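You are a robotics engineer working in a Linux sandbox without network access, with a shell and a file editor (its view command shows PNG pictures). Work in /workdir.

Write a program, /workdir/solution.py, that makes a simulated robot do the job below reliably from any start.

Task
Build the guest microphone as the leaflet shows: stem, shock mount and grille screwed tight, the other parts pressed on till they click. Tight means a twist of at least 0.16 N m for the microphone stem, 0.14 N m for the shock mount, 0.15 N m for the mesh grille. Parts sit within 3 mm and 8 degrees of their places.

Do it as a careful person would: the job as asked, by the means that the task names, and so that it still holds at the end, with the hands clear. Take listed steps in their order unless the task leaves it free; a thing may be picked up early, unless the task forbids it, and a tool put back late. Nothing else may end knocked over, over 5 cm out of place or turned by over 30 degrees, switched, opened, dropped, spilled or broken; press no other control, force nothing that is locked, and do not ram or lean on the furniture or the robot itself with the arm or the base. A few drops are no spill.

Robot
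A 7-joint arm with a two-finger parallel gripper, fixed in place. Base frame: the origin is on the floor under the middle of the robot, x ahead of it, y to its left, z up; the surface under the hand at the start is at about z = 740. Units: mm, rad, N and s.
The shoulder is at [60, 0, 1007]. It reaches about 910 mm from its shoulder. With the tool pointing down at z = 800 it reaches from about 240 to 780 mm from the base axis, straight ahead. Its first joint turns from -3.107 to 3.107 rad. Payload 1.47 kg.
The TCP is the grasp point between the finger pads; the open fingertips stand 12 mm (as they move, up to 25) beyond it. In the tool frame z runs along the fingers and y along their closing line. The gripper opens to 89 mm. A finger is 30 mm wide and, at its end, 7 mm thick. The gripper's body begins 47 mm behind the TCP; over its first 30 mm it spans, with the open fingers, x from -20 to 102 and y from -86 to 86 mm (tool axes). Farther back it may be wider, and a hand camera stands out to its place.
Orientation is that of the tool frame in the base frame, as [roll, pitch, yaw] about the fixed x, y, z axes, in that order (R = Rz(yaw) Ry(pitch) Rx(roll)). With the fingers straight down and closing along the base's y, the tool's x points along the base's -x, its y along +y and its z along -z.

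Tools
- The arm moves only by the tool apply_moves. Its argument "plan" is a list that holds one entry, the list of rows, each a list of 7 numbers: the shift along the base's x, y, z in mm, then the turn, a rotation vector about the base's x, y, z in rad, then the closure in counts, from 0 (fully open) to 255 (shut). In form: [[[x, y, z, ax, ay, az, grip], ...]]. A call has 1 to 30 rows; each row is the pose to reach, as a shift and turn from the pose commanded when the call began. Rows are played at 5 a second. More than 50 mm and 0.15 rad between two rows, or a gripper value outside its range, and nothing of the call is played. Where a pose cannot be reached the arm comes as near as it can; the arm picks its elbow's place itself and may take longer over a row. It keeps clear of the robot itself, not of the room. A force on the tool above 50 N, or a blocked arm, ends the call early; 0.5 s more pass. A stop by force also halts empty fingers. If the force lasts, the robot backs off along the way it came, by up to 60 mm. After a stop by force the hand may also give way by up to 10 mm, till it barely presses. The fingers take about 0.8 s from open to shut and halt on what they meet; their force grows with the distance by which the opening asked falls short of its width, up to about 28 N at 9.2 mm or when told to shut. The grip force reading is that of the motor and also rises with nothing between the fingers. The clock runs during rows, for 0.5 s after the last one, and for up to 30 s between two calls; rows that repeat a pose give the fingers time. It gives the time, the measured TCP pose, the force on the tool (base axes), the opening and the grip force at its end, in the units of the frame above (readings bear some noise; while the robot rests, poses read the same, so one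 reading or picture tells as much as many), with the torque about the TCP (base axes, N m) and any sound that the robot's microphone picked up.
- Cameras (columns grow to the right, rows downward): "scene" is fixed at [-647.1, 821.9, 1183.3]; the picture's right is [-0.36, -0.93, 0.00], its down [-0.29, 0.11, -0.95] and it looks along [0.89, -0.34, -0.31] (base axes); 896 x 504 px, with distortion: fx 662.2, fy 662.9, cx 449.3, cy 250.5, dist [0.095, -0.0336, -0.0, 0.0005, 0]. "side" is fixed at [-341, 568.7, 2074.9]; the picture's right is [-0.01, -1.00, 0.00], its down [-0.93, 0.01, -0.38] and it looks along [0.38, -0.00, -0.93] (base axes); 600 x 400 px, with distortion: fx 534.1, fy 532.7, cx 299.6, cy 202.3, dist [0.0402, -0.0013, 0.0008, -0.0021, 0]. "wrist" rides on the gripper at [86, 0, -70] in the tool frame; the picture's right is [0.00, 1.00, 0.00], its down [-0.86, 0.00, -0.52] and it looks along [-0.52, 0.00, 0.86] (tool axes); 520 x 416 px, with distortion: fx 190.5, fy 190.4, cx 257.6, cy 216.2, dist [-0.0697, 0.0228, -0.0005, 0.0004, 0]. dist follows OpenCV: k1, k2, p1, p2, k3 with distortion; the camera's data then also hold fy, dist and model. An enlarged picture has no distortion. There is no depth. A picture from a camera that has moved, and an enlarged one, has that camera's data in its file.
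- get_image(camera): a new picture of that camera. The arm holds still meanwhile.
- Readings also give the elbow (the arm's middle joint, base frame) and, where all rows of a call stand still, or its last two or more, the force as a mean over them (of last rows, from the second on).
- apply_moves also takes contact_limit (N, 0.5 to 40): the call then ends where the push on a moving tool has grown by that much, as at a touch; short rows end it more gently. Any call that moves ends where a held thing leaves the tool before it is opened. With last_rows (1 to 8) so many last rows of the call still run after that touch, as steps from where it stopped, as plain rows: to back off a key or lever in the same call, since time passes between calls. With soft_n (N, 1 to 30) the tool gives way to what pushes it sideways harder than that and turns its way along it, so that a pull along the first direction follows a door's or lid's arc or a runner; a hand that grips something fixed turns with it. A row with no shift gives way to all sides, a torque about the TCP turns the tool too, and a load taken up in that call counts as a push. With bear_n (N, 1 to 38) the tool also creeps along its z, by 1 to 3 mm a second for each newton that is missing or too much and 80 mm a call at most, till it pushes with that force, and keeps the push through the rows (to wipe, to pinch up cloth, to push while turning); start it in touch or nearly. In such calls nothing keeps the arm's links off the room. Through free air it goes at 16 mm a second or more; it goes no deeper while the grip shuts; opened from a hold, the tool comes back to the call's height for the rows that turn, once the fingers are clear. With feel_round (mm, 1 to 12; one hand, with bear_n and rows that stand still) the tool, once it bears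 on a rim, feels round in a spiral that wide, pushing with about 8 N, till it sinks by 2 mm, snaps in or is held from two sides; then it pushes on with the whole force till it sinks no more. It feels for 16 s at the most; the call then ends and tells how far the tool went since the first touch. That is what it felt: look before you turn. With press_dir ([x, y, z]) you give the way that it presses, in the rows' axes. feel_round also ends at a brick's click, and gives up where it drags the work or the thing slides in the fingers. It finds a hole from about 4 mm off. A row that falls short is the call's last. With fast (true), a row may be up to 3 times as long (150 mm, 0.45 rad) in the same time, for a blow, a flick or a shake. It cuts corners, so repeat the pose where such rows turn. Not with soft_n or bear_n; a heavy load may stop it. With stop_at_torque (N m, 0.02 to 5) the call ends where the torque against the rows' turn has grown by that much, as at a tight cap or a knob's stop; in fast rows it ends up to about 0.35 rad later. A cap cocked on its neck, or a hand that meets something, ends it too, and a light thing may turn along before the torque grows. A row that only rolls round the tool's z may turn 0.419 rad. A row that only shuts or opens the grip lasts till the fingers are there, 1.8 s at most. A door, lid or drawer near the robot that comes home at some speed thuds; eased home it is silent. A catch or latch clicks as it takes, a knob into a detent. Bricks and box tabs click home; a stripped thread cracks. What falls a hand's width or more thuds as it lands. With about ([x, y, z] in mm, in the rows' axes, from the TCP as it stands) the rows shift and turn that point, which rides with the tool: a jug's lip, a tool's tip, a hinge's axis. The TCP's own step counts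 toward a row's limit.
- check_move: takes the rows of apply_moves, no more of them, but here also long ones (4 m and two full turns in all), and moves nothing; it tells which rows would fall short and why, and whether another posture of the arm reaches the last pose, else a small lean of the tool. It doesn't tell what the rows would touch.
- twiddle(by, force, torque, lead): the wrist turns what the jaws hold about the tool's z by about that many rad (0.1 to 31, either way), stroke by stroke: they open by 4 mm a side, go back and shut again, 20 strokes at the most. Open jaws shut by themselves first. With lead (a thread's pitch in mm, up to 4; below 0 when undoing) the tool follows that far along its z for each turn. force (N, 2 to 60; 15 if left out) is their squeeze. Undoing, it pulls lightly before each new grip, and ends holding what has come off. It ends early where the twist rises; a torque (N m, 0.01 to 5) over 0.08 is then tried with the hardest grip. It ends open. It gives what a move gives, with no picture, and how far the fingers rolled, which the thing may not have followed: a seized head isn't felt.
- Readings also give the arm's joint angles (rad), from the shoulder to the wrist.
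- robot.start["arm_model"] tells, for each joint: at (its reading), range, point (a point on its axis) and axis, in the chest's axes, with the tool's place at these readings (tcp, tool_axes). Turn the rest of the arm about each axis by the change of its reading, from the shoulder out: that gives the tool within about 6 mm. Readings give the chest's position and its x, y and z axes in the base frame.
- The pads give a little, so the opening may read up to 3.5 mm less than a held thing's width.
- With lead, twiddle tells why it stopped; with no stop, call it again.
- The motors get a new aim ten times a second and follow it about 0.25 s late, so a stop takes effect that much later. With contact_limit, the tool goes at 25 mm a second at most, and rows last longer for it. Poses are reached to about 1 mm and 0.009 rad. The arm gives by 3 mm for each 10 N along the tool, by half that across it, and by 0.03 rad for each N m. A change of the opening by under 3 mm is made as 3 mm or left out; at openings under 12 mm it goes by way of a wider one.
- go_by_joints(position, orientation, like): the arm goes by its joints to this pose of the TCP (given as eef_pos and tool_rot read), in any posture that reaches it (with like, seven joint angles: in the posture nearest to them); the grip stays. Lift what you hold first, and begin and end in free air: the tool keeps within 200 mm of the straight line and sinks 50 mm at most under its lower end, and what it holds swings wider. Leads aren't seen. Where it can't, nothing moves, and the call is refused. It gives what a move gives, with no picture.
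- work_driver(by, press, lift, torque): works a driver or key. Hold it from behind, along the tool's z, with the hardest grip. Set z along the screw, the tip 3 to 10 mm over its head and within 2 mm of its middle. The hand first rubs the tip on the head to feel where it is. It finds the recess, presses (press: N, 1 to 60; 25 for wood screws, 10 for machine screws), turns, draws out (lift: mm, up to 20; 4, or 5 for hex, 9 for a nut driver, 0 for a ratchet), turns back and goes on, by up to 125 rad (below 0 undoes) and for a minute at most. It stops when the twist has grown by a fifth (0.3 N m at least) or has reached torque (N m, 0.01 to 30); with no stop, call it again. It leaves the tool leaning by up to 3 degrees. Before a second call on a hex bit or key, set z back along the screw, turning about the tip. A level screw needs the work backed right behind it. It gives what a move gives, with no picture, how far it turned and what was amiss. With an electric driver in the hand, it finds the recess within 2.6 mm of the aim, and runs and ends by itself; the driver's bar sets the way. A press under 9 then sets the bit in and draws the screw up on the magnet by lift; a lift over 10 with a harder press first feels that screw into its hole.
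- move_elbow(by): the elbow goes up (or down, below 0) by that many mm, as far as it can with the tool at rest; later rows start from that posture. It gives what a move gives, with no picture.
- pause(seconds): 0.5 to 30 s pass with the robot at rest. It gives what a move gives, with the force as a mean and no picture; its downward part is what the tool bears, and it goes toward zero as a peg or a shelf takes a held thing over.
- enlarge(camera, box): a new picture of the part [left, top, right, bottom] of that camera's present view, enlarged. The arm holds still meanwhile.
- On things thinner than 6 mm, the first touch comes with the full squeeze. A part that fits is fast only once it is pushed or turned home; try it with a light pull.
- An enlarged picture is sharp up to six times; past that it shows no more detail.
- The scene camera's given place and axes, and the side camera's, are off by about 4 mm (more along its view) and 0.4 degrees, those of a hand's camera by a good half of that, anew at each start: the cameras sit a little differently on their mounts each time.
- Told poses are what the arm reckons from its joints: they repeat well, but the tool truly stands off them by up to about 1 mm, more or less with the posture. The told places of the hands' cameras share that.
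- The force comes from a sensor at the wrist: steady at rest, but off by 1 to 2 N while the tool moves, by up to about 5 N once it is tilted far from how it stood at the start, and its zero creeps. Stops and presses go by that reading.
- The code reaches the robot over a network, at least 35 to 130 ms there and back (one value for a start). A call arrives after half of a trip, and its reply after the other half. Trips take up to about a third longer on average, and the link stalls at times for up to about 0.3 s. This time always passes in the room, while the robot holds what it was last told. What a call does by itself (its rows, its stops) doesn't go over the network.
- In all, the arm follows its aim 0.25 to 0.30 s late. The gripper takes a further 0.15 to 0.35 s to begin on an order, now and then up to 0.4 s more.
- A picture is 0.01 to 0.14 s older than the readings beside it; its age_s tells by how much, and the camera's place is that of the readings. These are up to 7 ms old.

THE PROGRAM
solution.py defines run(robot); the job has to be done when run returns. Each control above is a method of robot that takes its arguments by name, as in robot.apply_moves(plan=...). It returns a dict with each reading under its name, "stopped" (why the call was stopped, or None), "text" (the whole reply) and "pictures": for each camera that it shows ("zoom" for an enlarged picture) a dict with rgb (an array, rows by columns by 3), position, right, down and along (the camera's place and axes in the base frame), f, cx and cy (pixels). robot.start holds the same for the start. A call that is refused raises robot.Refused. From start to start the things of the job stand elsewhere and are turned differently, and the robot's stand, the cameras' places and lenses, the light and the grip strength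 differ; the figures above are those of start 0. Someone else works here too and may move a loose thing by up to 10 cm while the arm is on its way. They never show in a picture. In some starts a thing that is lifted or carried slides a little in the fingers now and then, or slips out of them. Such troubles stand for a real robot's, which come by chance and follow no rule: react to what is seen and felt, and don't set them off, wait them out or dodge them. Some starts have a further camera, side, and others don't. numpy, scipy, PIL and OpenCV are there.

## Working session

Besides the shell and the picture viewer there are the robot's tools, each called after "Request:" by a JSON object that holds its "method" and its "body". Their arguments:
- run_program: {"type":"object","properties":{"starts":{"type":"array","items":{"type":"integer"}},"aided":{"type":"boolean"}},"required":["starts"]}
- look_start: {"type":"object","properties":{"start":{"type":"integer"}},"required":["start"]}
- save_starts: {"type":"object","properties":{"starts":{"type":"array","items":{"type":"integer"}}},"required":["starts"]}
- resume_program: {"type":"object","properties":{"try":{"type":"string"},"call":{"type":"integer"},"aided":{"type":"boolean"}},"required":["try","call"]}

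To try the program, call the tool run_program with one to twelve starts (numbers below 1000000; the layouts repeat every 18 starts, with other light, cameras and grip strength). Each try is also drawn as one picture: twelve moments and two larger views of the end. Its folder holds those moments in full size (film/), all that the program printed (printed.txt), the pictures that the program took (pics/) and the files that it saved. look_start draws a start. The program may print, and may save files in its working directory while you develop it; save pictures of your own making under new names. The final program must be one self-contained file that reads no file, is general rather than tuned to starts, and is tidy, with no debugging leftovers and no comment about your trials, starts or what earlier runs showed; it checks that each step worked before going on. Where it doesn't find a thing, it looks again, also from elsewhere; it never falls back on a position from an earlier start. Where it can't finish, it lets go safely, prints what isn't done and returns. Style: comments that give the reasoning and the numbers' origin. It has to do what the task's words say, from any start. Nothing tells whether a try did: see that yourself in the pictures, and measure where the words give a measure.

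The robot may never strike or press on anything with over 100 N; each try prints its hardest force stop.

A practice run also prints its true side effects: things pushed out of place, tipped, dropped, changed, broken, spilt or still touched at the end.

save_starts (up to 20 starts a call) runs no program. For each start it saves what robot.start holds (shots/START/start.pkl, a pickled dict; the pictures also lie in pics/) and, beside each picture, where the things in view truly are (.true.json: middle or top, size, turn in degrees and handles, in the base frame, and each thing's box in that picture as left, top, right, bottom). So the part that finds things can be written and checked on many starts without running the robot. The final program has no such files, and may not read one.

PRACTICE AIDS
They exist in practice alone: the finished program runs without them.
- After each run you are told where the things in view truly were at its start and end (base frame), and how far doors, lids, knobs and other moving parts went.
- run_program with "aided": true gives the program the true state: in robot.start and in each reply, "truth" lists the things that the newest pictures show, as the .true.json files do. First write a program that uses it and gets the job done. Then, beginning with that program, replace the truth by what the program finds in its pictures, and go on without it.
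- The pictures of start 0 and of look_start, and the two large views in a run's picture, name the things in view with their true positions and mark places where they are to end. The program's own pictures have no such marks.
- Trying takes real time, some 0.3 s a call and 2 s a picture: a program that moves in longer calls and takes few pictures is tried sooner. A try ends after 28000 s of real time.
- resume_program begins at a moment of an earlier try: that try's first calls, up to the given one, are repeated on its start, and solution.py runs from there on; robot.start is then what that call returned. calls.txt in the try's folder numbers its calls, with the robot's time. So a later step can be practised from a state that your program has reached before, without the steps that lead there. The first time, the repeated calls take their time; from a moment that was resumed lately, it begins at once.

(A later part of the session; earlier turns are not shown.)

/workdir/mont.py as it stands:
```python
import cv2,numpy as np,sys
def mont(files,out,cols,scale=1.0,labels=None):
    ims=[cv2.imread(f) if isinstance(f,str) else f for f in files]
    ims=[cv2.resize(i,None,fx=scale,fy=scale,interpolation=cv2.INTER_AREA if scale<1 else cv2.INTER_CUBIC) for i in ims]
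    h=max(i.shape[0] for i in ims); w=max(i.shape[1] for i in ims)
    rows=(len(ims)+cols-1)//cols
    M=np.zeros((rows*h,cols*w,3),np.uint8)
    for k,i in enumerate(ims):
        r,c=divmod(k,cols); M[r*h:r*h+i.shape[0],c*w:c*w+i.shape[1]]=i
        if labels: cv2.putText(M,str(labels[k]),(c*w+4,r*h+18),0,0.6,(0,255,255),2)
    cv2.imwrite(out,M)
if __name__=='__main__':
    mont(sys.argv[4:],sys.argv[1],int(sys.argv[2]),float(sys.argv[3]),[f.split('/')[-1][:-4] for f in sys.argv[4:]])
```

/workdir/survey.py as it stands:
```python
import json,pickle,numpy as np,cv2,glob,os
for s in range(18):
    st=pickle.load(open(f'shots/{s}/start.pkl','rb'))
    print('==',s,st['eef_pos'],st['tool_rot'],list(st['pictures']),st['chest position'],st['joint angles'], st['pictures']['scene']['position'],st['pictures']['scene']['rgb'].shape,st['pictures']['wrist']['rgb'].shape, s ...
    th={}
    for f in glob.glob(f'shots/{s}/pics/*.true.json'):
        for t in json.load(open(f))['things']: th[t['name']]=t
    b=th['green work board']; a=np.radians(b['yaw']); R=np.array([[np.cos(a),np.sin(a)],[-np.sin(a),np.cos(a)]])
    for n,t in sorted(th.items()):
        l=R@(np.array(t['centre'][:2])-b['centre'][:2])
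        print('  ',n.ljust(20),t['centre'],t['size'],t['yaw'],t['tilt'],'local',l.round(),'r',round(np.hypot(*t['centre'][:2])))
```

```bash
cd /workdir && python3 survey.py | head -200; ls runs; ls shots/0 shots/0/pics; cat shots/0/pics/000_scene.true.json | head -c 4000
```

```text
== 0 [30.7, 372.5, 1061.3] [-3.142, 0.0, -3.141] ['scene', 'wrist', 'side'] [0.0, 0.2, 1006.9] [1.628, -0.358, 0.017, 2.128, 0.007, 1.372, -1.497] [-647.1  821.9 1183.3] (504, 896, 3) (416, 520, 3) 190.5
   foam cover           [268.0, 308.0, 775.0] [58.0, 58.0, 58.0] 138.0 0 local [252. -68.] r 408
   green work board     [138.0, 534.0, 751.0] [580.0, 260.0, 22.0] -45.0 0 local [0. 0.] r 552
   mesh grille          [377.0, 409.0, 769.0] [43.0, 43.0, 46.0] -71.0 0 local [257.  81.] r 556
   microphone body      [64.0, 468.0, 767.0] [42.0, 42.0, 95.0] 21.0 90 local [ -6. -99.] r 472
   microphone capsule   [233.0, 404.0, 757.0] [23.0, 23.0, 22.0] -137.0 0 local [159. -25.] r 466
   microphone foot      [166.0, 562.0, 763.0] [160.0, 104.0, 34.0] -45.0 0 local [ 0. 40.] r 586
   microphone stem      [41.0, 680.0, 759.0] [30.0, 30.0, 70.0] -1.0 96 local [-172.   35.] r 681
   pop screen           [4.0, 739.0, 857.0] [13.0, 80.0, 222.0] -45.0 0 local [-240.   50.] r 739
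   shock mount          [-55.0, 522.0, 765.0] [58.0, 58.0, 44.0] -155.0 13 local [-128. -145.] r 525
== 1 [155.0, 414.4, 1109.1] [3.141, 0.0, -3.141] ['scene', 'wrist', 'side'] [0.1, -0.2, 1007.0] [1.339, -0.171, 0.005, 1.819, 0.002, 1.496, -1.798] [-362.9  992.3 1253.6] (504, 896, 3) (416, 520, 3) 190.5
   foam cover           [469.0, 476.0, 773.0] [58.0, 58.0, 58.0] 163.0 9 local [175. 143.] r 668
   green work board     [244.0, 499.0, 751.0] [580.0, 260.0, 22.0] -45.0 0 local [0. 0.] r 555
   mesh grille          [487.0, 320.0, 768.0] [43.0, 43.0, 46.0] -61.0 15 local [298.  45.] r 583
   microphone body      [225.0, 340.0, 767.0] [42.0, 42.0, 95.0] -137.0 90 local [  99. -126.] r 408
   microphone capsule   [293.0, 631.0, 757.0] [23.0, 23.0, 22.0] -70.0 0 local [-59. 128.] r 696
   microphone foot      [272.0, 527.0, 763.0] [160.0, 104.0, 34.0] -45.0 0 local [ 0. 40.] r 593
   microphone stem      [95.0, 605.0, 759.0] [30.0, 30.0, 70.0] -97.0 96 local [-180.  -30.] r 612
   pop screen           [110.0, 704.0, 857.0] [13.0, 80.0, 222.0] -45.0 0 local [-240.   50.] r 713
   shock mount          [216.0, 805.0, 762.0] [58.0, 58.0, 44.0] -169.0 0 local [-236.  197.] r 833
== 2 [204.0, 386.4, 1102.9] [3.141, 0.0, 3.141] ['scene', 'wrist', 'side'] [0.1, -0.0, 1007.1] [1.204, -0.216, 0.009, 1.88, 0.002, 1.478, -1.929] [ 665.1 -162.6 1213. ] (504, 896, 3) (416, 520, 3) 190.5
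   foam cover           [310.0, 257.0, 775.0] [58.0, 58.0, 58.0] -60.0 0 local [ 267. -124.] r 403
   green work board     [209.0, 534.0, 751.0] [580.0, 260.0, 22.0] -45.0 0 local [0. 0.] r 573
   mesh grille          [473.0, 350.0, 763.0] [43.0, 43.0, 46.0] 81.0 0 local [317.  57.] r 588
   microphone body      [166.0, 445.0, 767.0] [42.0, 42.0, 95.0] 3.0 90 local [ 33. -93.] r 475
   microphone capsule   [281.0, 634.0, 757.0] [23.0, 23.0, 22.0] 155.0 0 local [-20. 122.] r 693
   microphone foot      [237.0, 562.0, 763.0] [160.0, 104.0, 34.0] -45.0 0 local [ 0. 40.] r 610
   microphone stem      [90.0, 581.0, 759.0] [30.0, 30.0, 70.0] -156.0 96 local [-117.  -51.] r 588
   pop screen           [74.0, 739.0, 857.0] [13.0, 80.0, 222.0] -45.0 0 local [-240.   49.] r 743
   shock mount          [138.0, 675.0, 768.0] [58.0, 58.0, 44.0] -45.0 0 local [-150.   49.] r 689
== 3 [445.9, 177.9, 1075.4] [-3.14, -0.002, -3.14] ['scene', 'wrist', 'side'] [0.1, -0.1, 1007.2] [1.484, -0.319, -0.895, 1.918, -0.25, 1.433, -2.494] [-230.8 1062.8 1287.9] (504, 896, 3) (416, 520, 3) 190.5
   foam cover           [374.0, -149.0, 775.0] [58.0, 58.0, 58.0] 165.0 0 local [279. -51.] r 403
   green work board     [425.0, 130.0, 751.0] [580.0, 260.0, 22.0] -90.0 0 local [0. 0.] r 444
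   guest microphone leaflet [748.0, 149.0, 873.0] [420.0, 193.0, 265.0] -85.0 0 local [-19. 323.] r 763
   mesh grille          [539.0, -133.0, 769.0] [43.0, 43.0, 46.0] -156.0 0 local [263. 114.] r 555
   microphone body      [305.0, -65.0, 767.0] [42.0, 42.0, 95.0] 132.0 90 local [ 195. -120.] r 312
   microphone capsule   [406.0, 21.0, 757.0] [23.0, 23.0, 22.0] -45.0 0 local [109. -19.] r 407
   microphone foot      [465.0, 130.0, 763.0] [160.0, 104.0, 34.0] -90.0 0 local [ 0. 40.] r 483
   microphone stem      [396.0, 270.0, 759.0] [30.0, 30.0, 70.0] 80.0 96 local [-140.  -29.] r 479
   pop screen           [475.0, 370.0, 857.0] [13.0, 80.0, 222.0] -90.0 0 local [-240.   50.] r 602
   shock mount          [576.0, 239.0, 762.0] [58.0, 58.0, 44.0] 143.0 0 local [-109.  151.] r 624
== 4 [414.3, 336.9, 1066.0] [-3.141, 0.0, -3.141] ['scene', 'wrist', 'side'] [0.1, -0.0, 1006.9] [0.73, 0.033, 0.031, 1.719, -0.002, 1.389, -2.381] [-231.9  753.8 1171.9] (504, 896, 3) (416, 520, 3) 190.5
   foam cover           [291.0, -9.0, 773.0] [58.0, 58.0, 58.0] -53.0 8 local [ 289. -134.] r 291
   green work board     [425.0, 280.0, 751.0] [580.0, 260.0, 22.0] -90.0 0 local [0. 0.] r 509
   guest microphone leaflet [760.0, 305.0, 873.0] [420.0, 193.0, 265.0] -77.0 0 local [-25. 335.] r 819
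   mesh grille          [331.0, 70.0, 769.0] [43.0, 43.0, 46.0] 84.0 0 local [210. -94.] r 338
   microphone body      [526.0, 117.0, 767.0] [42.0, 42.0, 95.0] 13.0 90 local [163. 101.] r 539
   microphone capsule   [564.0, 336.0, 754.0] [23.0, 23.0, 22.0] 123.0 20 local [-56. 139.] r 656
   microphone foot      [465.0, 280.0, 763.0] [160.0, 104.0, 34.0] -90.0 0 local [ 0. 40.] r 543
   microphone stem      [394.0, 494.0, 759.0] [30.0, 30.0, 70.0] 27.0 96 local [-214.  -31.] r 632
   pop screen           [475.0, 520.0, 857.0] [13.0, 80.0, 222.0] -90.0 0 local [-240.   50.] r 704
   shock mount          [320.0, 505.0, 768.0] [58.0, 58.0, 44.0] -105.0 0 local [-225. -105.] r 598
== 5 [85.1, 352.7, 1083.4] [3.14, -0.003, 3.138] ['scene', 'wrist', 'side'] [-0.2, 0.1, 1007.2] [1.485, -0.422, 0.009, 2.117, 0.007, 1.445, -1.644] [ 480.3 -316.6 1120.7] (504, 896, 3) (416, 520, 3) 190.5
   foam cover           [346.0, 192.0, 773.0] [58.0, 58.0, 58.0] 68.0 9 local [ 239. -144.] r 396
   green work board     [279.0, 463.0, 751.0] [580.0, 260.0, 22.0] -45.0 0 local [0. 0.] r 541
   mesh grille          [528.0, 429.0, 763.0] [43.0, 43.0, 46.0] -42.0 0 local [200. 152.] r 680
   microphone body      [414.0, 340.0, 767.0] [42.0, 42.0, 95.0] 112.0 90 local [182.   8.] r 536
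   microphone capsule   [308.0, 359.0, 757.0] [23.0, 23.0, 22.0] 145.0 0 local [ 94. -53.] r 473
   microphone foot      [308.0, 491.0, 763.0] [160.0, 104.0, 34.0] -45.0 0 local [ 1. 40.] r 580
   microphone stem      [186.0, 542.0, 759.0] [30.0, 30.0, 70.0] 117.0 96 local [-122.  -10.] r 573
   pop screen           [145.0, 668.0, 857.0] [13.0, 80.0, 222.0] -45.0 0 local [-240.   50.] r 684
   shock mount          [262.0, 687.0, 762.0] [58.0, 58.0, 44.0] -179.0 0 local [-170.  146.] r 735
== 6 [16.7, 370.4, 1090.3] [3.142, 0.0, 3.141] ['scene', 'wrist', 'side'] [-0.0, 0.0, 1007.1] [1.684, -0.354, 0.002, 2.042, 0.0, 1.454, -1.456] [-622.5  696.6 1082.5] (504, 896, 3) (416, 520, 3) 190.5
   foam cover           [329.0, 250.0, 775.0] [58.0, 58.0, 58.0] 24.0 0 local [286. -66.] r 413
   green work board     [173.0, 499.0, 751.0] [580.0, 260.0, 22.0] -45.0 0 local [0. 0.] r 528
   mesh grille          [432.0, 387.0, 769.0] [43.0, 43.0, 46.0] -43.0 0 local [262. 104.] r 580
   microphone body      [79.0, 493.0, 767.0] [42.0, 42.0, 95.0] 46.0 90 local [-62. -71.] r 499
   microphone capsule   [173.0, 413.0, 757.0] [23.0, 23.0, 22.0] 169.0 0 local [ 61. -61.] r 448
   microphone foot      [202.0, 527.0, 763.0] [160.0, 104.0, 34.0] -45.0 0 local [ 1. 40.] r 564
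   microphone stem      [29.0, 629.0, 759.0] [30.0, 30.0, 70.0] 0.0 96 local [-194.  -10.] r 630
   pop screen           [39.0, 704.0, 857.0] [13.0, 80.0, 222.0] -45.0 0 local [-240.   50.] r 705
   shock mount          [-70.0, 603.0, 768.0] [58.0, 58.0, 44.0] 49.0 0 local [-245.  -98.] r 607
== 7 [187.9, 492.4, 1087.8] [3.141, 0.0, -3.142] ['scene', 'wrist', 'side'] [-0.0, -0.1, 1006.9] [1.312, 0.11, 0.003, 1.564, 0.0, 1.468, -1.826] [-553.5  875.9 1111.8] (504, 896, 3) (416, 520, 3) 190.5
   foam cover           [303.0, 350.0, 775.0] [58.0, 58.0, 58.0] -60.0 0 local [197. -64.] r 463
   green work board     [209.0, 534.0, 751.0] [580.0, 260.0, 22.0] -45.0 0 local [0. 0.] r 573
   guest microphone leaflet [416.0, 772.0, 873.0] [420.0, 193.0, 265.0] -51.0 0 local [-22. 315.] r 877
   mesh grille          [446.0, 374.0, 769.0] [43.0, 43.0, 46.0] 105.0 0 local [281.  54.] r 582
   microphone body      [126.0, 432.0, 767.0] [42.0, 42.0, 95.0] -24.0 90 local [  13. -131.] r 450
   microphone capsule   [322.0, 463.0, 757.0] [23.0, 23.0, 22.0] 2.0 0 local [130.  30.] r 564
   microphone foot      [237.0, 562.0, 763.0] [160.0, 104.0, 34.0] -45.0 0 local [ 0. 40.] r 610
   microphone stem      [54.0, 640.0, 759.0] [30.0, 30.0, 70.0] -18.0 96 local [-185.  -35.] r 642
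   pop screen           [74.0, 739.0, 857.0] [13.0, 80.0, 222.0] -45.0 0 local [-240.   49.] r 743
   shock mount          [138.0, 675.0, 768.0] [58.0, 58.0, 44.0] -45.0 0 local [-150.   49.] r 689
== 8 [3.4, 476.9, 1095.7] [3.141, 0.0, -3.141] ['scene', 'wrist', 'side'] [-0.1, 0.0, 1006.9] [1.672, 0.012, 0.017, 1.658, 0.0, 1.471, -1.452] [-631.2  435.7 1110.2] (504, 896, 3) (416, 520, 3) 190.5
   foam cover           [334.0, 217.0, 775.0] [58.0, 58.0, 58.0] 41.0 0 local [262. -86.] r 398
   green work board     [209.0, 463.0, 751.0] [580.0, 260.0, 22.0] -45.0 0 local [0. 0.] r 508
   mesh grille          [425.0, 409.0, 769.0] [43.0, 43.0, 46.0] -110.0 0 local [191. 115.] r 590
   microphone body      [231.0, 288.0, 767.0] [42.0, 42.0, 95.0] 93.0 90 local [ 139. -108.] r 369
   microphone capsule   [194.0, 329.0, 757.0] [23.0, 23.0, 22.0] -86.0 0 local [  84. -105.] r 382
   microphone foot      [237.0, 491.0, 763.0] [160.0, 104.0, 34.0] -45.0 0 local [ 0. 40.] r 545
   microphone stem      [115.0, 496.0, 759.0] [30.0, 30.0, 70.0] -102.0 96 local [-90. -43.] r 509
   pop screen           [74.0, 668.0, 857.0] [13.0, 80.0, 222.0] -45.0 0 local [-240.   49.] r 672
   shock mount          [185.0, 664.0, 768.0] [58.0, 58.0, 44.0] 77.0 0 local [-159.  125.] r 689
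== 9 [350.3, 302.4, 1118.7] [3.141, 0.0, 3.141] ['scene', 'wrist', 'side'] [0.2, 0.1, 1007.1] [0.812, -0.187, -0.005, 1.806, -0.002, 1.522, -2.335] [ 486.9 -615.2 1302.4] (504, 896, 3) (416, 520, 3) 190.5
   foam cover           [350.0, 223.0, 775.0] [58.0, 58.0, 58.0] 102.0 0 local [ 270. -120.] r 415
   green work board     [244.0, 499.0, 751.0] [580.0, 260.0, 22.0] -45.0 0 local [0. 0.] r 555
   mesh grille          [494.0, 392.0, 769.0] [43.0, 43.0, 46.0] 177.0 0 local [252. 101.] r 631
   microphone body      [324.0, 396.0, 767.0] [42.0, 42.0, 95.0] 15.0 90 local [129. -16.] r 512
   microphone capsule   [232.0, 294.0, 751.0] [23.0, 23.0, 22.0] -44.0 90 local [ 136. -153.] r 375
   microphone foot      [272.0, 527.0, 763.0] [160.0, 104.0, 34.0] -45.0 0 local [ 0. 40.] r 593
   microphone stem      [163.0, 629.0, 759.0] [30.0, 30.0, 70.0] 32.0 96 local [-149.   35.] r 650
   pop screen           [110.0, 704.0, 857.0] [13.0, 80.0, 222.0] -45.0 0 local [-240.   50.] r 713
   shock mount          [229.0, 709.0, 766.0] [58.0, 58.0, 44.0] 174.0 22 local [-159.  138.] r 745
== 10 [134.0, 385.7, 1112.9] [-3.141, 0.002, 3.14] ['scene', 'wrist', 'side'] [-0.0, 0.2, 1007.0] [1.372, -0.278, 0.009, 1.909, 0.002, 1.508, -1.761] [ 500.5 -330.1 1122.8] (504, 896, 3) (416, 520, 3) 190.5
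   foam cover           [277.0, 229.0, 775.0] [58.0, 58.0, 58.0] -56.0 0 local [ 214. -117.] r 359
   green work board     [209.0, 463.0, 751.0] [580.0, 260.0, 22.0] -45.0 0 local [0. 0.] r 508
   mesh grille          [461.0, 264.0, 763.0] [43.0, 43.0, 46.0] -180.0 0 local [319.  37.] r 531
   microphone body      [392.0, 436.0, 767.0] [42.0, 42.0, 95.0] -5.0 90 local [148. 110.] r 586
   microphone capsule   [123.0, 417.0, 757.0] [23.0, 23.0, 22.0] 109.0 0 local [-28. -93.] r 435
   microphone foot      [237.0, 491.0, 763.0] [160.0, 104.0, 34.0] -45.0 0 local [ 0. 40.] r 545
   microphone stem      [97.0, 563.0, 759.0] [30.0, 30.0, 70.0] 114.0 96 local [-150.   -8.] r 571
   pop screen           [74.0, 668.0, 857.0] [13.0, 80.0, 222.0] -45.0 0 local [-240.   49.] r 672
   shock mount          [-9.0, 609.0, 768.0] [58.0, 58.0, 44.0] -39.0 0 local [-257.  -51.] r 609
== 11 [399.4, 354.9, 1061.5] [3.14, 0.0, 3.142] ['scene', 'wrist', 'side'] [-0.1, -0.1, 1006.9] [0.782, 0.038, 0.026, 1.726, 0.0, 1.377, -2.334] [  21.7  752.7 1131.1] (504, 896, 3) (416, 520, 3) 190.5
   foam cover           [400.0, -174.0, 775.0] [58.0, 58.0, 58.0] 100.0 0 local [254. -25.] r 436
   green work board     [425.0, 80.0, 751.0] [580.0, 260.0, 22.0] -90.0 0 local [0. 0.] r 432
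   mesh grille          [528.0, -114.0, 769.0] [43.0, 43.0, 46.0] -18.0 0 local [194. 103.] r 540
   microphone body      [438.0, -56.0, 767.0] [42.0, 42.0, 95.0] -46.0 90 local [136.  13.] r 442
   microphone capsule   [302.0, 102.0, 757.0] [23.0, 23.0, 22.0] 140.0 0 local [ -22. -123.] r 319
   microphone foot      [465.0, 80.0, 763.0] [160.0, 104.0, 34.0] -90.0 0 local [ 0. 40.] r 472
   microphone stem      [366.0, 98.0, 759.0] [30.0, 30.0, 70.0] 115.0 96 local [-18. -59.] r 379
   pop screen           [475.0, 320.0, 857.0] [13.0, 80.0, 222.0] -90.0 0 local [-240.   50.] r 573
   shock mount          [325.0, 308.0, 768.0] [58.0, 58.0, 44.0] 18.0 0 local [-228. -100.] r 448
== 12 [238.8, 464.7, 1048.5] [-3.141, 0.0, 3.141] ['scene', 'wrist', 'side'] [0.2, -0.0, 1007.2] [1.196, 0.063, 0.009, 1.731, 0.0, 1.346, -1.937] [ 696.2 -554.7 1267.2] (504, 896, 3) (416, 520, 3) 190.5
   foam cover           [354.0, 281.0, 775.0] [58.0, 58.0, 58.0] -67.0 0 local [232. -76.] r 452
   green work board     [244.0, 499.0, 751.0] [580.0, 260.0, 22.0] -45.0 0 local [0. 0.] r 555
   guest microphone leaflet [521.0, 726.0, 873.0] [420.0, 193.0, 265.0] -47.0 0 local [ 35. 356.] r 894
   mesh grille          [450.0, 334.0, 769.0] [43.0, 43.0, 46.0] 7.0 0 local [262.  29.] r 560
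   microphone body      [309.0, 368.0, 767.0] [42.0, 42.0, 95.0] 144.0 90 local [139. -47.] r 481
   microphone capsule   [173.0, 440.0, 757.0] [23.0, 23.0, 22.0] -60.0 0 local [ -8. -92.] r 473
   microphone foot      [272.0, 527.0, 763.0] [160.0, 104.0, 34.0] -45.0 0 local [ 0. 40.] r 593
   microphone stem      [89.0, 588.0, 759.0] [30.0, 30.0, 70.0] 74.0 96 local [-173.  -47.] r 595
   pop screen           [110.0, 704.0, 857.0] [13.0, 80.0, 222.0] -45.0 0 local [-240.   50.] r 713
   shock mount          [192.0, 658.0, 768.0] [58.0, 58.0, 44.0] 91.0 0 local [-149.   76.] r 685
== 13 [118.2, 341.8, 1047.0] [3.14, 0.003, -3.138] ['scene', 'wrist', 'side'] [-0.1, 0.2, 1007.2] [1.401, -0.452, 0.003, 2.246, -0.002, 1.346, -1.742] [-661.6  735.3 1233.7] (504, 896, 3) (416, 520, 3) 190.5
   foam cover           [441.0, 424.0, 774.0] [58.0, 58.0, 58.0] -128.0 12 local [243. 136.] r 612
   green work board     [173.0, 499.0, 751.0] [580.0, 260.0, 22.0] -45.0 0 local [0. 0.] r 528
   mesh grille          [233.0, 235.0, 767.0] [43.0, 43.0, 46.0] 120.0 11 local [ 229. -144.] r 331
   microphone body      [305.0, 390.0, 767.0] [42.0, 42.0, 95.0] -25.0 90 local [170.  16.] r 495
   microphone capsule   [303.0, 465.0, 757.0] [23.0, 23.0, 22.0] -47.0 0 local [116.  68.] r 555
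   microphone foot      [202.0, 527.0, 763.0] [160.0, 104.0, 34.0] -45.0 0 local [ 1. 40.] r 564
   microphone stem      [78.0, 511.0, 759.0] [30.0, 30.0, 70.0] 78.0 96 local [-76. -59.] r 517
   pop screen           [39.0, 704.0, 857.0] [13.0, 80.0, 222.0] -45.0 0 local [-240.   50.] r 705
   shock mount          [125.0, 675.0, 768.0] [58.0, 58.0, 44.0] -60.0 0 local [-158.   91.] r 686
== 14 [332.5, 402.4, 1141.9] [-3.14, 0.0, 3.141] ['scene', 'wrist', 'side'] [0.0, -0.1, 1006.9] [0.937, 0.066, 0.04, 1.459, -0.003, 1.618, -2.164] [  30.4 -537.8 1217.2] (504, 896, 3) (416, 520, 3) 190.5
   foam cover           [332.0, -50.0, 775.0] [58.0, 58.0, 58.0] 32.0 0 local [280. -43.] r 336
   green work board     [375.0, 230.0, 751.0] [580.0, 260.0, 22.0] -90.0 0 local [0. 0.] r 440
   mesh grille          [470.0, -30.0, 769.0] [43.0, 43.0, 46.0] -16.0 0 local [260.  95.] r 471
   microphone body      [244.0, 167.0, 767.0] [42.0, 42.0, 95.0] 175.0 82 local [  63. -131.] r 296
   microphone capsule   [297.0, 190.0, 757.0] [23.0, 23.0, 22.0] 68.0 0 local [ 40. -78.] r 353
   microphone foot      [415.0, 230.0, 763.0] [160.0, 104.0, 34.0] -90.0 0 local [ 0. 40.] r 474
   microphone stem      [319.0, 285.0, 759.0] [30.0, 30.0, 70.0] -150.0 96 local [-55. -56.] r 428
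   pop screen           [425.0, 470.0, 857.0] [13.0, 80.0, 222.0] -90.0 0 local [-240.   50.] r 634
   shock mount          [303.0, 425.0, 768.0] [58.0, 58.0, 44.0] -60.0 0 local [-195.  -72.] r 522
== 15 [373.4, 273.5, 1110.4] [-3.141, 0.0, -3.141] ['scene', 'wrist', 'side'] [-0.0, -0.2, 1006.9] [0.768, -0.202, -0.044, 1.845, -0.009, 1.499, -2.416] [  710.8 -1031.3  1500.8] (504, 896, 3) (416, 520, 3) 190.5
   foam cover           [469.0, 380.0, 775.0] [58.0, 58.0, 58.0] -129.0 0 local [193. 125.] r 604
   green work board     [244.0, 428.0, 751.0] [580.0, 260.0, 22.0] -45.0 0 local [0. 0.] r 493
   guest microphone leaflet [535.0, 573.0, 873.0] [420.0, 193.0, 265.0] -52.0 0 local [103. 308.] r 784
   mesh grille          [320.0, 171.0, 769.0] [43.0, 43.0, 46.0] 143.0 0 local [ 235. -128.] r 363
   microphone body      [374.0, 328.0, 767.0] [42.0, 42.0, 95.0] 42.0 90 local [163.  21.] r 497
   microphone capsule   [424.0, 426.0, 757.0] [23.0, 23.0, 22.0] 152.0 0 local [129. 126.] r 601
   microphone foot      [272.0, 456.0, 763.0] [160.0, 104.0, 34.0] -45.0 0 local [ 0. 40.] r 531
   microphone stem      [218.0, 381.0, 759.0] [30.0, 30.0, 70.0] -97.0 96 local [ 15. -52.] r 439
   pop screen           [110.0, 633.0, 857.0] [13.0, 80.0, 222.0] -45.0 0 local [-240.   50.] r 642
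   shock mount          [61.0, 447.0, 768.0] [58.0, 58.0, 44.0] -86.0 0 local [-143. -116.] r 451
== 16 [352.2, 300.3, 1114.1] [3.135, -0.002, 3.133] ['scene', 'wrist', 'side'] [0.1, -0.0, 1007.1] [0.81, -0.192, -0.012, 1.826, 0.003, 1.504, -2.335] [ 783.6 -181.9 1233.8] (504, 896, 3) (416, 520, 3) 190.5
   foam cover           [537.0, 270.0, 772.0] [58.0, 58.0, 58.0] 37.0 6 local [319.  46.] r 601
   green work board     [279.0, 463.0, 751.0] [580.0, 260.0, 22.0] -45.0 0 local [0. 0.] r 541
   mesh grille          [450.0, 321.0, 769.0] [43.0, 43.0, 46.0] -118.0 0 local [221.  21.] r 553
   microphone body      [458.0, 405.0, 767.0] [42.0, 42.0, 95.0] -115.0 90 local [168.  86.] r 611
   microphone capsule   [209.0, 440.0, 757.0] [23.0, 23.0, 22.0] -24.0 0 local [-33. -66.] r 487
   microphone foot      [308.0, 491.0, 763.0] [160.0, 104.0, 34.0] -45.0 0 local [ 1. 40.] r 580
   microphone stem      [155.0, 540.0, 759.0] [30.0, 30.0, 70.0] -116.0 96 local [-142.  -33.] r 562
   pop screen           [145.0, 668.0, 857.0] [13.0, 80.0, 222.0] -45.0 0 local [-240.   50.] r 684
   shock mount          [124.0, 456.0, 768.0] [58.0, 58.0, 44.0] -22.0 0 local [-105. -115.] r 473
== 17 [40.7, 366.1, 1099.3] [-3.141, 0.0, -3.142] ['scene', 'wrist', 'side'] [0.1, -0.1, 1007.0] [1.587, -0.372, 0.03, 2.032, 0.01, 1.482, -1.527] [ 585.1 -306.4 1186.8] (504, 896, 3) (416, 520, 3) 190.5
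   foam cover           [414.0, 203.0, 769.0] [58.0, 58.0, 58.0] -58.0 0 local [330. -89.] r 461
   green work board     [244.0, 499.0, 751.0] [580.0, 260.0, 22.0] -45.0 0 local [0. 0.] r 555
   mesh grille          [433.0, 392.0, 769.0] [43.0, 43.0, 46.0] -39.0 0 local [209.  58.] r 584
   microphone body      [176.0, 434.0, 767.0] [42.0, 42.0, 95.0] 119.0 90 local [ -2. -94.] r 468
   microphone capsule   [404.0, 509.0, 757.0] [23.0, 23.0, 22.0] 112.0 0 local [106. 120.] r 650
   microphone foot      [272.0, 527.0, 763.0] [160.0, 104.0, 34.0] -45.0 0 local [ 0. 40.] r 593
   microphone stem      [70.0, 604.0, 759.0] [30.0, 30.0, 70.0] -150.0 96 local [-197.  -49.] r 608
   pop screen           [110.0, 704.0, 857.0] [13.0, 80.0, 222.0] -45.0 0 local [-240.   50.] r 713
   shock mount          [221.0, 721.0, 766.0] [58.0, 58.0, 44.0] -68.0 17 local [-173.  141.] r 754
002_start0
003_start11
004_start11
005_start11
006_start11
007_start11
008_start11
009_start11
010_start11
011_start11
012_start11
013_start11
014_start11
015_start11
016_start11
017_start11
shots/0:
pics
start.pkl

shots/0/pics:
000_scene.json
000_scene.png
000_scene.true.json
000_side.json
000_side.png
000_side.true.json
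000_wrist.json
000_wrist.png
000_wrist.true.json
{"time_s": 0.0, "things": [{"name": "microphone stem", "centre": [41.0, 680.0, 759.0], "size": [30.0, 30.0, 70.0], "yaw": -1.0, "tilt": 96, "foot_top_z": [741.0, 778.0], "box": [336, 398, 370, 441]}, {"name": "shock mount", "centre": [-55.0, 522.0, 765.0], "size": [58.0, 58.0, 44.0], "yaw": -155.0, "tilt": 13, "foot_top_z": [735.0, 795.0], "box": [480, 394, 537, 452]}, {"name": "microphone body", "centre": [64.0, 468.0, 767.0], "size": [42.0, 42.0, 95.0], "yaw": 21.0, "tilt": 90, "foot_top_z": [746.0, 788.0], "box": [472, 344, 542, 392]}, {"name": "microphone capsule", "centre": [233.0, 404.0, 757.0], "size": [23.0, 23.0, 22.0], "yaw": -137.0, "tilt": 0, "foot_top_z": [746.0, 768.0], "box": [487, 310, 502, 328]}, {"name": "mesh grille", "centre": [377.0, 409.0, 769.0], "size": [43.0, 43.0, 46.0], "yaw": -71.0, "tilt": 0, "foot_top_z": [746.0, 792.0], "box": [445, 267, 468, 300]}, {"name": "foam cover", "centre": [268.0, 308.0, 775.0], "size": [58.0, 58.0, 58.0], "yaw": 138.0, "tilt": 0, "foot_top_z": [746.0, 804.0], "box": [519, 274, 556, 316]}, {"name": "pop screen", "centre": [4.0, 739.0, 857.0], "size": [13.0, 80.0, 222.0], "yaw": -45.0, "tilt": 0, "foot_top_z": [746.0, 968.0], "box": [258, 261, 328, 447]}, {"name": "green work board", "centre": [138.0, 534.0, 751.0], "size": [580.0, 260.0, 22.0], "yaw": -45.0, "tilt": 0, "foot_top_z": [740.0, 762.0], "box": [213, 286, 580, 507]}, {"name": "microphone foot", "centre": [166.0, 562.0, 763.0], "size": [160.0, 104.0, 34.0], "yaw": -45.0, "tilt": 0, "foot_top_z": [746.0, 780.0], "box": [357, 325, 461, 391]}]}
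```

View /workdir/start0/pics/000_scene.png

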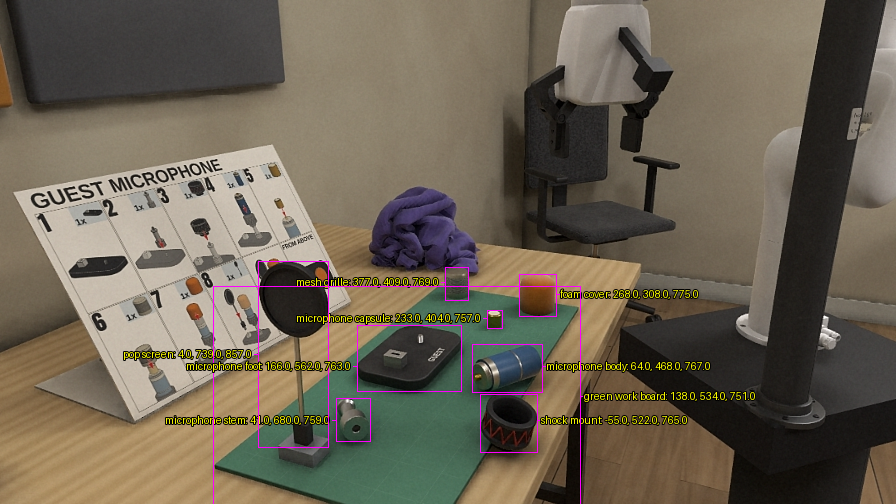

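```bash
cd /workdir && cat runs/017_start11/printed.txt | cut -c1-900; ls v | head -80; python3 -c "
import pickle
st=pickle.load(open('shots/0/start.pkl','rb'))
for k,v in st.items():
    if k!='pictures': print(k,v)
for k,v in st['pictures'].items(): print(k,{a:b for a,b in v.items() if a!='rgb'})
"
```

```text
[7.0, -131.0, -18.0, 123.0, -90.0]
[(1.377, 0.24, ''), (1.414, 0.24, ''), (1.456, 0.24, ''), (1.491, 0.26, ''), (1.527, 0.26, '')]
[-4.0, -135.0, -21.0, 123.0, -90.0]
[(1.508, -0.25, ''), (1.466, -0.23, ''), (1.426, -0.24, ''), (1.388, -0.22, ''), (1.344, -0.19, ''), (1.309, -0.17, ''), (1.271, -0.16, ''), (1.23, -0.13, ''), (1.187, -0.1, '')]
[15.0, -116.0, -2.0, 123.0, -90.0]
[(1.222, 0.13, ''), (1.26, 0.14, ''), (1.297, 0.16, ''), (1.337, 0.19, ''), (1.379, 0.2, ''), (1.414, 0.22, ''), (1.45, 0.22, ''), (1.496, 0.24, ''), (1.532, 0.25, ''), (1.576, 0.3, ''), (1.611, 0.28, ''), (1.642, 0.53, ''), (1.679, 0.78, ''), (1.726, 0.61, ''), (1.766, 0.55, ''), (1.806, 0.52, ''), (1.847, 0.47, ''), (1.885, 0.41, ''), (1.925, 0.36, ''), (1.97, 0.32, ''), (2.005, 0.29, ''), (2.04, 0.47, '')]
[-11.0, -141.0, -27.0, 117.0, -91.0]
ik [ 0.   -0.35 -0.    2.6  -0.    0.9   0.  ]
-- STOP | time_s: 438.2; eef_pos: [443.1, 15.4, 977.0]; force: [0.2, -0.2, -0.7]; moment: [0.05, 0.03, 0.02]; gripper_width: 88.7; stops so far: 1, the hardest at 63 N; stopped in row 13: the force on the tool passed its limit at 63 N (the readings are from after the stop)
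0 770 [(330, np.float64(2.96), 'every row is in reach'), (300, np.float64(3.06), 'every row is in reach'), (280, np.float64(3.12), 'every row is in reach'), (260, None, 'every row is in reach'), (240, None, 'every row is in reach')]
0 900 [(330, np.float64(2.8), 'every row is in reach'), (300, np.float64(2.88), 'every row is in reach'), (280, np.float64(2.93), 'every row is in reach'), (260, np.float64(2.98), 'every row is in reach'), (240, np.float64(3.02), 'every row is in reach')]
1.6 770 [(330, np.float64(2.96), 'every row is in reach'), (300, np.float64(3.06), 'every row is in reach'), (280, np.float64(3.12), 'every row is in reach'), (260, None, 'every row is in reach'), (240, None, 'every row is in reach')]
1.6 900 [(330, np.float64(2.8), 'every row is in reach'), (300, np.float64(2.88), 'every row is in reach'), (280, np.float64(2.93), 'every row is in reach'), (260, np.float64(2.98), 'every row is in reach'), (240, np.float64(3.02), 'every row is in reach')]
2.8 770 [(330, np.float64(2.96), 'every row is in reach'), (300, np.float64(3.06), 'would fall short: row 2 (row 2: the arm would meet the robot'), (280, np.float64(3.12), 'would fall short: row 2 (row 2: the arm would meet the robot'), (260, None, 'would fall short: row 2 (row 2: the arm would meet the robot'), (240, None, 'would fall short: row 2 (row 2: the arm would meet the robot')]
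2.8 900 [(330, np.float64(2.8), 'every row is in reach'), (300, np.float64(2.88), 'every row is in reach'), (280, np.float64(2.93), 'would fall short: row 2 (row 2: the arm would meet the robot'), (260, np.float64(2.98), 'would fall short: row 2 (row 2: the arm would meet the robot'), (240, np.float64(3.02), 'would fall short: row 2 (row 2: the arm would meet the robot')]
{'stopped': None, 'text': 'every row is in reach', 'every row is in reach': '', 'truth': [{'name': 'microphone stem', 'centre': [465.0, 52.0, 799.0], 'size': [30.0, 30.0, 70.0], 'yaw': 118.0, 'tilt': 0, 'foot_top_z': [764.0, 834.0]}, {'name': 'shock mount', 'centre': [465.0, 52.0, 846.0], 'size': [58.0, 58.0, 44.0], 'yaw': -26.0, 'tilt': 0, 'foot_top_z': [824.0, 868.0]}, {'name': 'microphone body', 'centre': [465.0, 52.0, 890.0], 'size': [42.0, 42.0, 95.0], 'yaw': -140.0, 'tilt': 0, 'foot_top_z': [842.0, 937.0]}, {'name': 'microphone capsule', 'centre': [465.0, 52.0, 940.0], 'size': [23.0, 23.0, 22.0], 'yaw': 125.0, 'tilt': 0, 'foot_top_z': [929.0, 951.0]}, {'name': 'mesh grille', 'centre': [465.0, 52.0, 945.0], 'size': [43.0, 43.0, 46.0], 'yaw': -10.0, 'tilt': 0, 'foot_top_z': [922.0, 968.0]}, {'name': 'foam cover', 'centre': [400.0, -174.0, 775.0], 'size': [58.0, 58.0, 58.0], 'yaw': 10
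0.95 times; it has an f, cx and cy of its own {'position': array([ 508.7,  -39.1, 1053.4]), 'right': array([-0.5635, -0.8206, -0.0954]), 'down': array([-0.752 ,  0.4617,  0.4706]), 'along': array([-0.342 ,  0.3369, -0.8772]), 'f': 181.0, 'cx': 258.1, 'cy': 216.6, 'age_s': 0.04} (417, 520, 3)
1.41 times; it has an f, cx and cy of its own {'position': array([ 508.7,  -39.1, 1053.4]), 'right': array([-0.5635, -0.8205, -0.0954]), 'down': array([-0.752 ,  0.4617,  0.4706]), 'along': array([-0.342 ,  0.3369, -0.8772]), 'f': 269.3, 'cx': 402.7, 'cy': 292.6, 'age_s': 0.023} (417, 520, 3)
a.png
b.png
s1.png
w1.png
w2.png
stopped None
text time_s: 0.0
eef_pos: [30.7, 372.5, 1061.3]
tool_rot: [-3.142, 0.0, -3.141]
force: [0.0, 0.0, 0.0]
moment: [0.0, 0.0, 0.0]
gripper_width: 88.8
gripper_force: 0.2
joint angles: [1.628, -0.358, 0.017, 2.128, 0.007, 1.372, -1.497]
elbow: [62.2, -53.1, 1300.0]
chest position: [0.0, 0.2, 1006.9]
chest axes: [[1.0, 0.0, 0.0], [0.0, 1.0, 0.0], [0.0, 0.0, 1.0]]
time_s 0.0
eef_pos [30.7, 372.5, 1061.3]
tool_rot [-3.142, 0.0, -3.141]
force [0.0, 0.0, 0.0]
moment [0.0, 0.0, 0.0]
gripper_width 88.8
gripper_force 0.2
joint angles [1.628, -0.358, 0.017, 2.128, 0.007, 1.372, -1.497]
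elbow [62.2, -53.1, 1300.0]
chest position [0.0, 0.2, 1006.9]
chest axes [[1.0, 0.0, 0.0], [0.0, 1.0, 0.0], [0.0, 0.0, 1.0]]
arm_model {'at': [1.62839, -0.35762, 0.0178, 2.12773, 0.00628, 1.37113, -1.49837], 'range': [[-3.05433, 3.05433], [-2.02458, 2.05949], [-3.05433, 3.05433], [-0.05236, 3.15905], [-3.05433, 3.05433], [-1.65806, 3.10669], [-3.05433, 3.05433]], 'point': [[60.0, 0.0, 0.0], [60.0, 0.0, 0.0], [65.9, -102.4, 274.5], [62.1, -53.4, 292.8], [36.1, 296.7, 301.0], [36.1, 296.7, 301.0], [30.5, 372.6, 204.0]], 'axis': [[0.0, 0.0, 1.0], [-0.9983, -0.0576, 0.0], [0.0201, -0.3495, 0.9367], [-0.9972, -0.0742, -0.0062], [-0.0715, 0.9776, -0.1979], [-0.9973, -0.0729, -0.0001], [0.0, 0.0004, -1.0]], 'slides': [False, False, False, False, False, False, False], 'tcp': [30.5, 372.6, 54.2], 'tool_axes': [[-1.0, -0.0005, 0.0], [-0.0005, 1.0, 0.0004], [0.0, 0.0004, -1.0]]}
scene {'position': array([-647.1,  821.9, 1183.3]), 'right': array([-0.3608, -0.9327,  0.    ]), 'down': array([-0.2866,  0.1109, -0.9516]), 'along': array([ 0.8875, -0.3433, -0.3073]), 'f': 662.2, 'cx': 449.3, 'cy': 250.5, 'fy': 662.9, 'dist': array([ 0.095 , -0.0336, -0.    ,  0.0005,  0.    ]), 'model': 'radial', 'age_s': 0.039}
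wrist {'position': array([ -56. ,  372.9, 1131.8]), 'right': array([-0.001 ,  1.    ,  0.0011]), 'down': array([8.567e-01, 3.000e-04, 5.158e-01]), 'along': array([ 0.5158,  0.0015, -0.8567]), 'f': 190.5, 'cx': 257.6, 'cy': 216.2, 'fy': 190.4, 'dist': array([-0.0697,  0.0228, -0.0005,  0.0004,  0.    ]), 'model': 'radial', 'age_s': 0.039}
side {'position': array([-341. ,  568.7, 2074.9]), 'right': array([-0.0123, -0.9999,  0.    ]), 'down': array([-0.9265,  0.0114, -0.3761]), 'along': array([ 0.3761, -0.0046, -0.9266]), 'f': 534.1, 'cx': 299.6, 'cy': 202.3, 'fy': 532.7, 'dist': array([ 0.0402, -0.0013,  0.0008, -0.0021,  0.    ]), 'model': 'radial', 'age_s': 0.025}
```

```bash
cd /workdir && ls runs/002_start0/pics runs/003_start11/pics runs/004_start11/pics runs/005_start11/pics | head -100; python3 mont.py v/a.png 3 0.9 shots/{0,3,4,9,11,14}/pics/000_wrist.png
```

```text
runs/002_start0/pics:
000_scene.json
000_scene.png
000_side.json
000_side.png
000_wrist.json
000_wrist.png
001_zoom.json
001_zoom.png
002_zoom.json
002_zoom.png
003_zoom.json
003_zoom.png
004_zoom.json
004_zoom.png
005_zoom.json
005_zoom.png
006_zoom.json
006_zoom.png
007_zoom.json
007_zoom.png
008_zoom.json
008_zoom.png
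009_zoom.json
009_zoom.png
010_zoom.json
010_zoom.png

runs/003_start11/pics:
000_scene.json
000_scene.png
000_side.json
000_side.png
000_wrist.json
000_wrist.png
004_zoom.json
004_zoom.png
007_zoom.json
007_zoom.png
012_zoom.json
012_zoom.png
015_zoom.json
015_zoom.png
020_zoom.json
020_zoom.png
023_zoom.json
023_zoom.png
028_zoom.json
028_zoom.png
031_zoom.json
031_zoom.png
036_zoom.json
036_zoom.png
039_zoom.json
039_zoom.png
041_wrist.json
041_wrist.png

runs/004_start11/pics:
000_scene.json
000_scene.png
000_side.json
000_side.png
000_wrist.json
000_wrist.png
004_zoom.json
004_zoom.png
005_wrist.json
005_wrist.png
007_zoom.json
007_zoom.png
008_wrist.json
008_wrist.png
010_zoom.json
010_zoom.png
011_wrist.json
011_wrist.png
017_zoom.json
017_zoom.png
019_zoom.json
019_zoom.png
021_zoom.json
021_zoom.png
038_zoom.json
038_zoom.png
039_zoom.json
039_zoom.png
040_zoom.json
040_zoom.png
041_zoom.json
041_zoom.png
042_zoom.json
042_zoom.png

runs/005_start11/pics:
000_scene.json
000_scene.png
000_side.json
000_side.png
000_wrist.json
```

View /workdir/v/a.png

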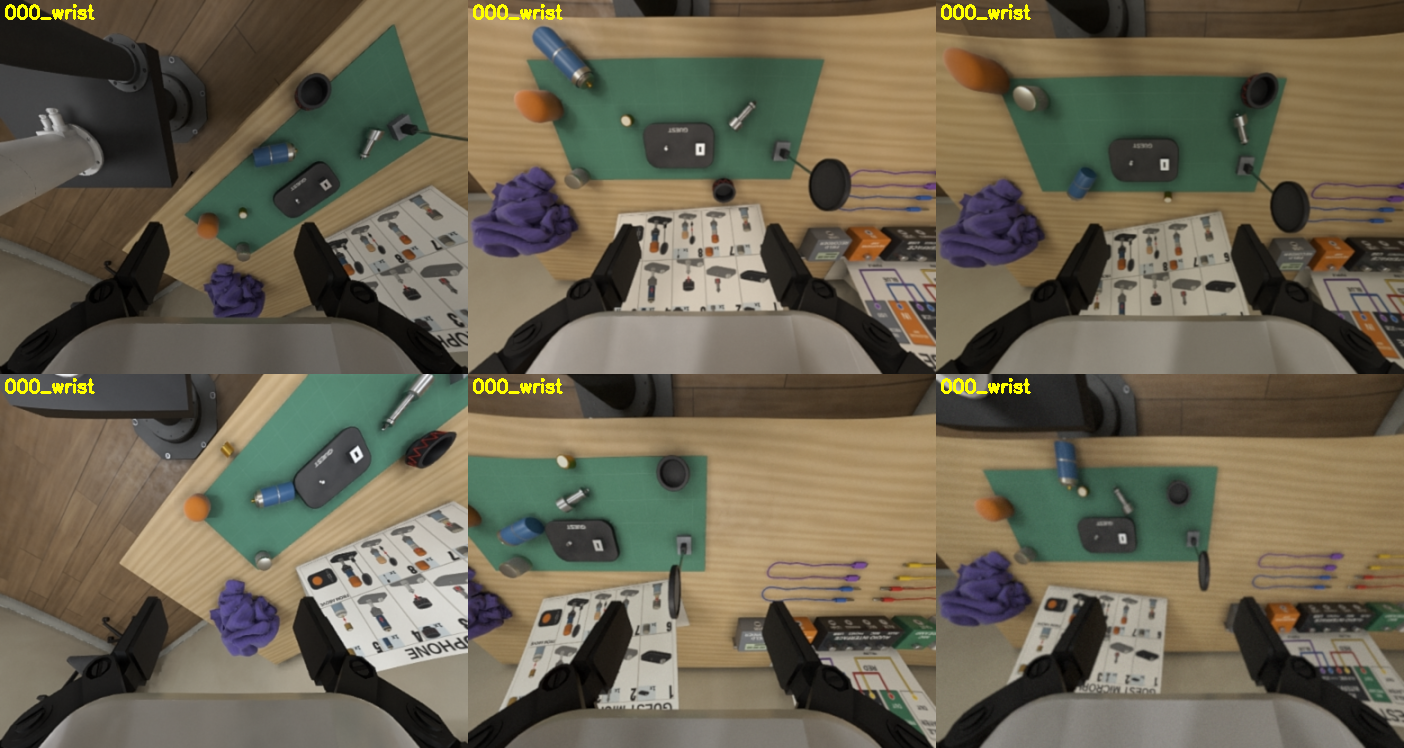

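```bash
cd /workdir && python3 mont.py v/a.png 4 0.75 runs/003_start11/pics/0{04,07,12,15,20,23,28,31,36,39}_zoom.png runs/004_start11/pics/0{04,07}_zoom.png
```

```text
(no output)
```

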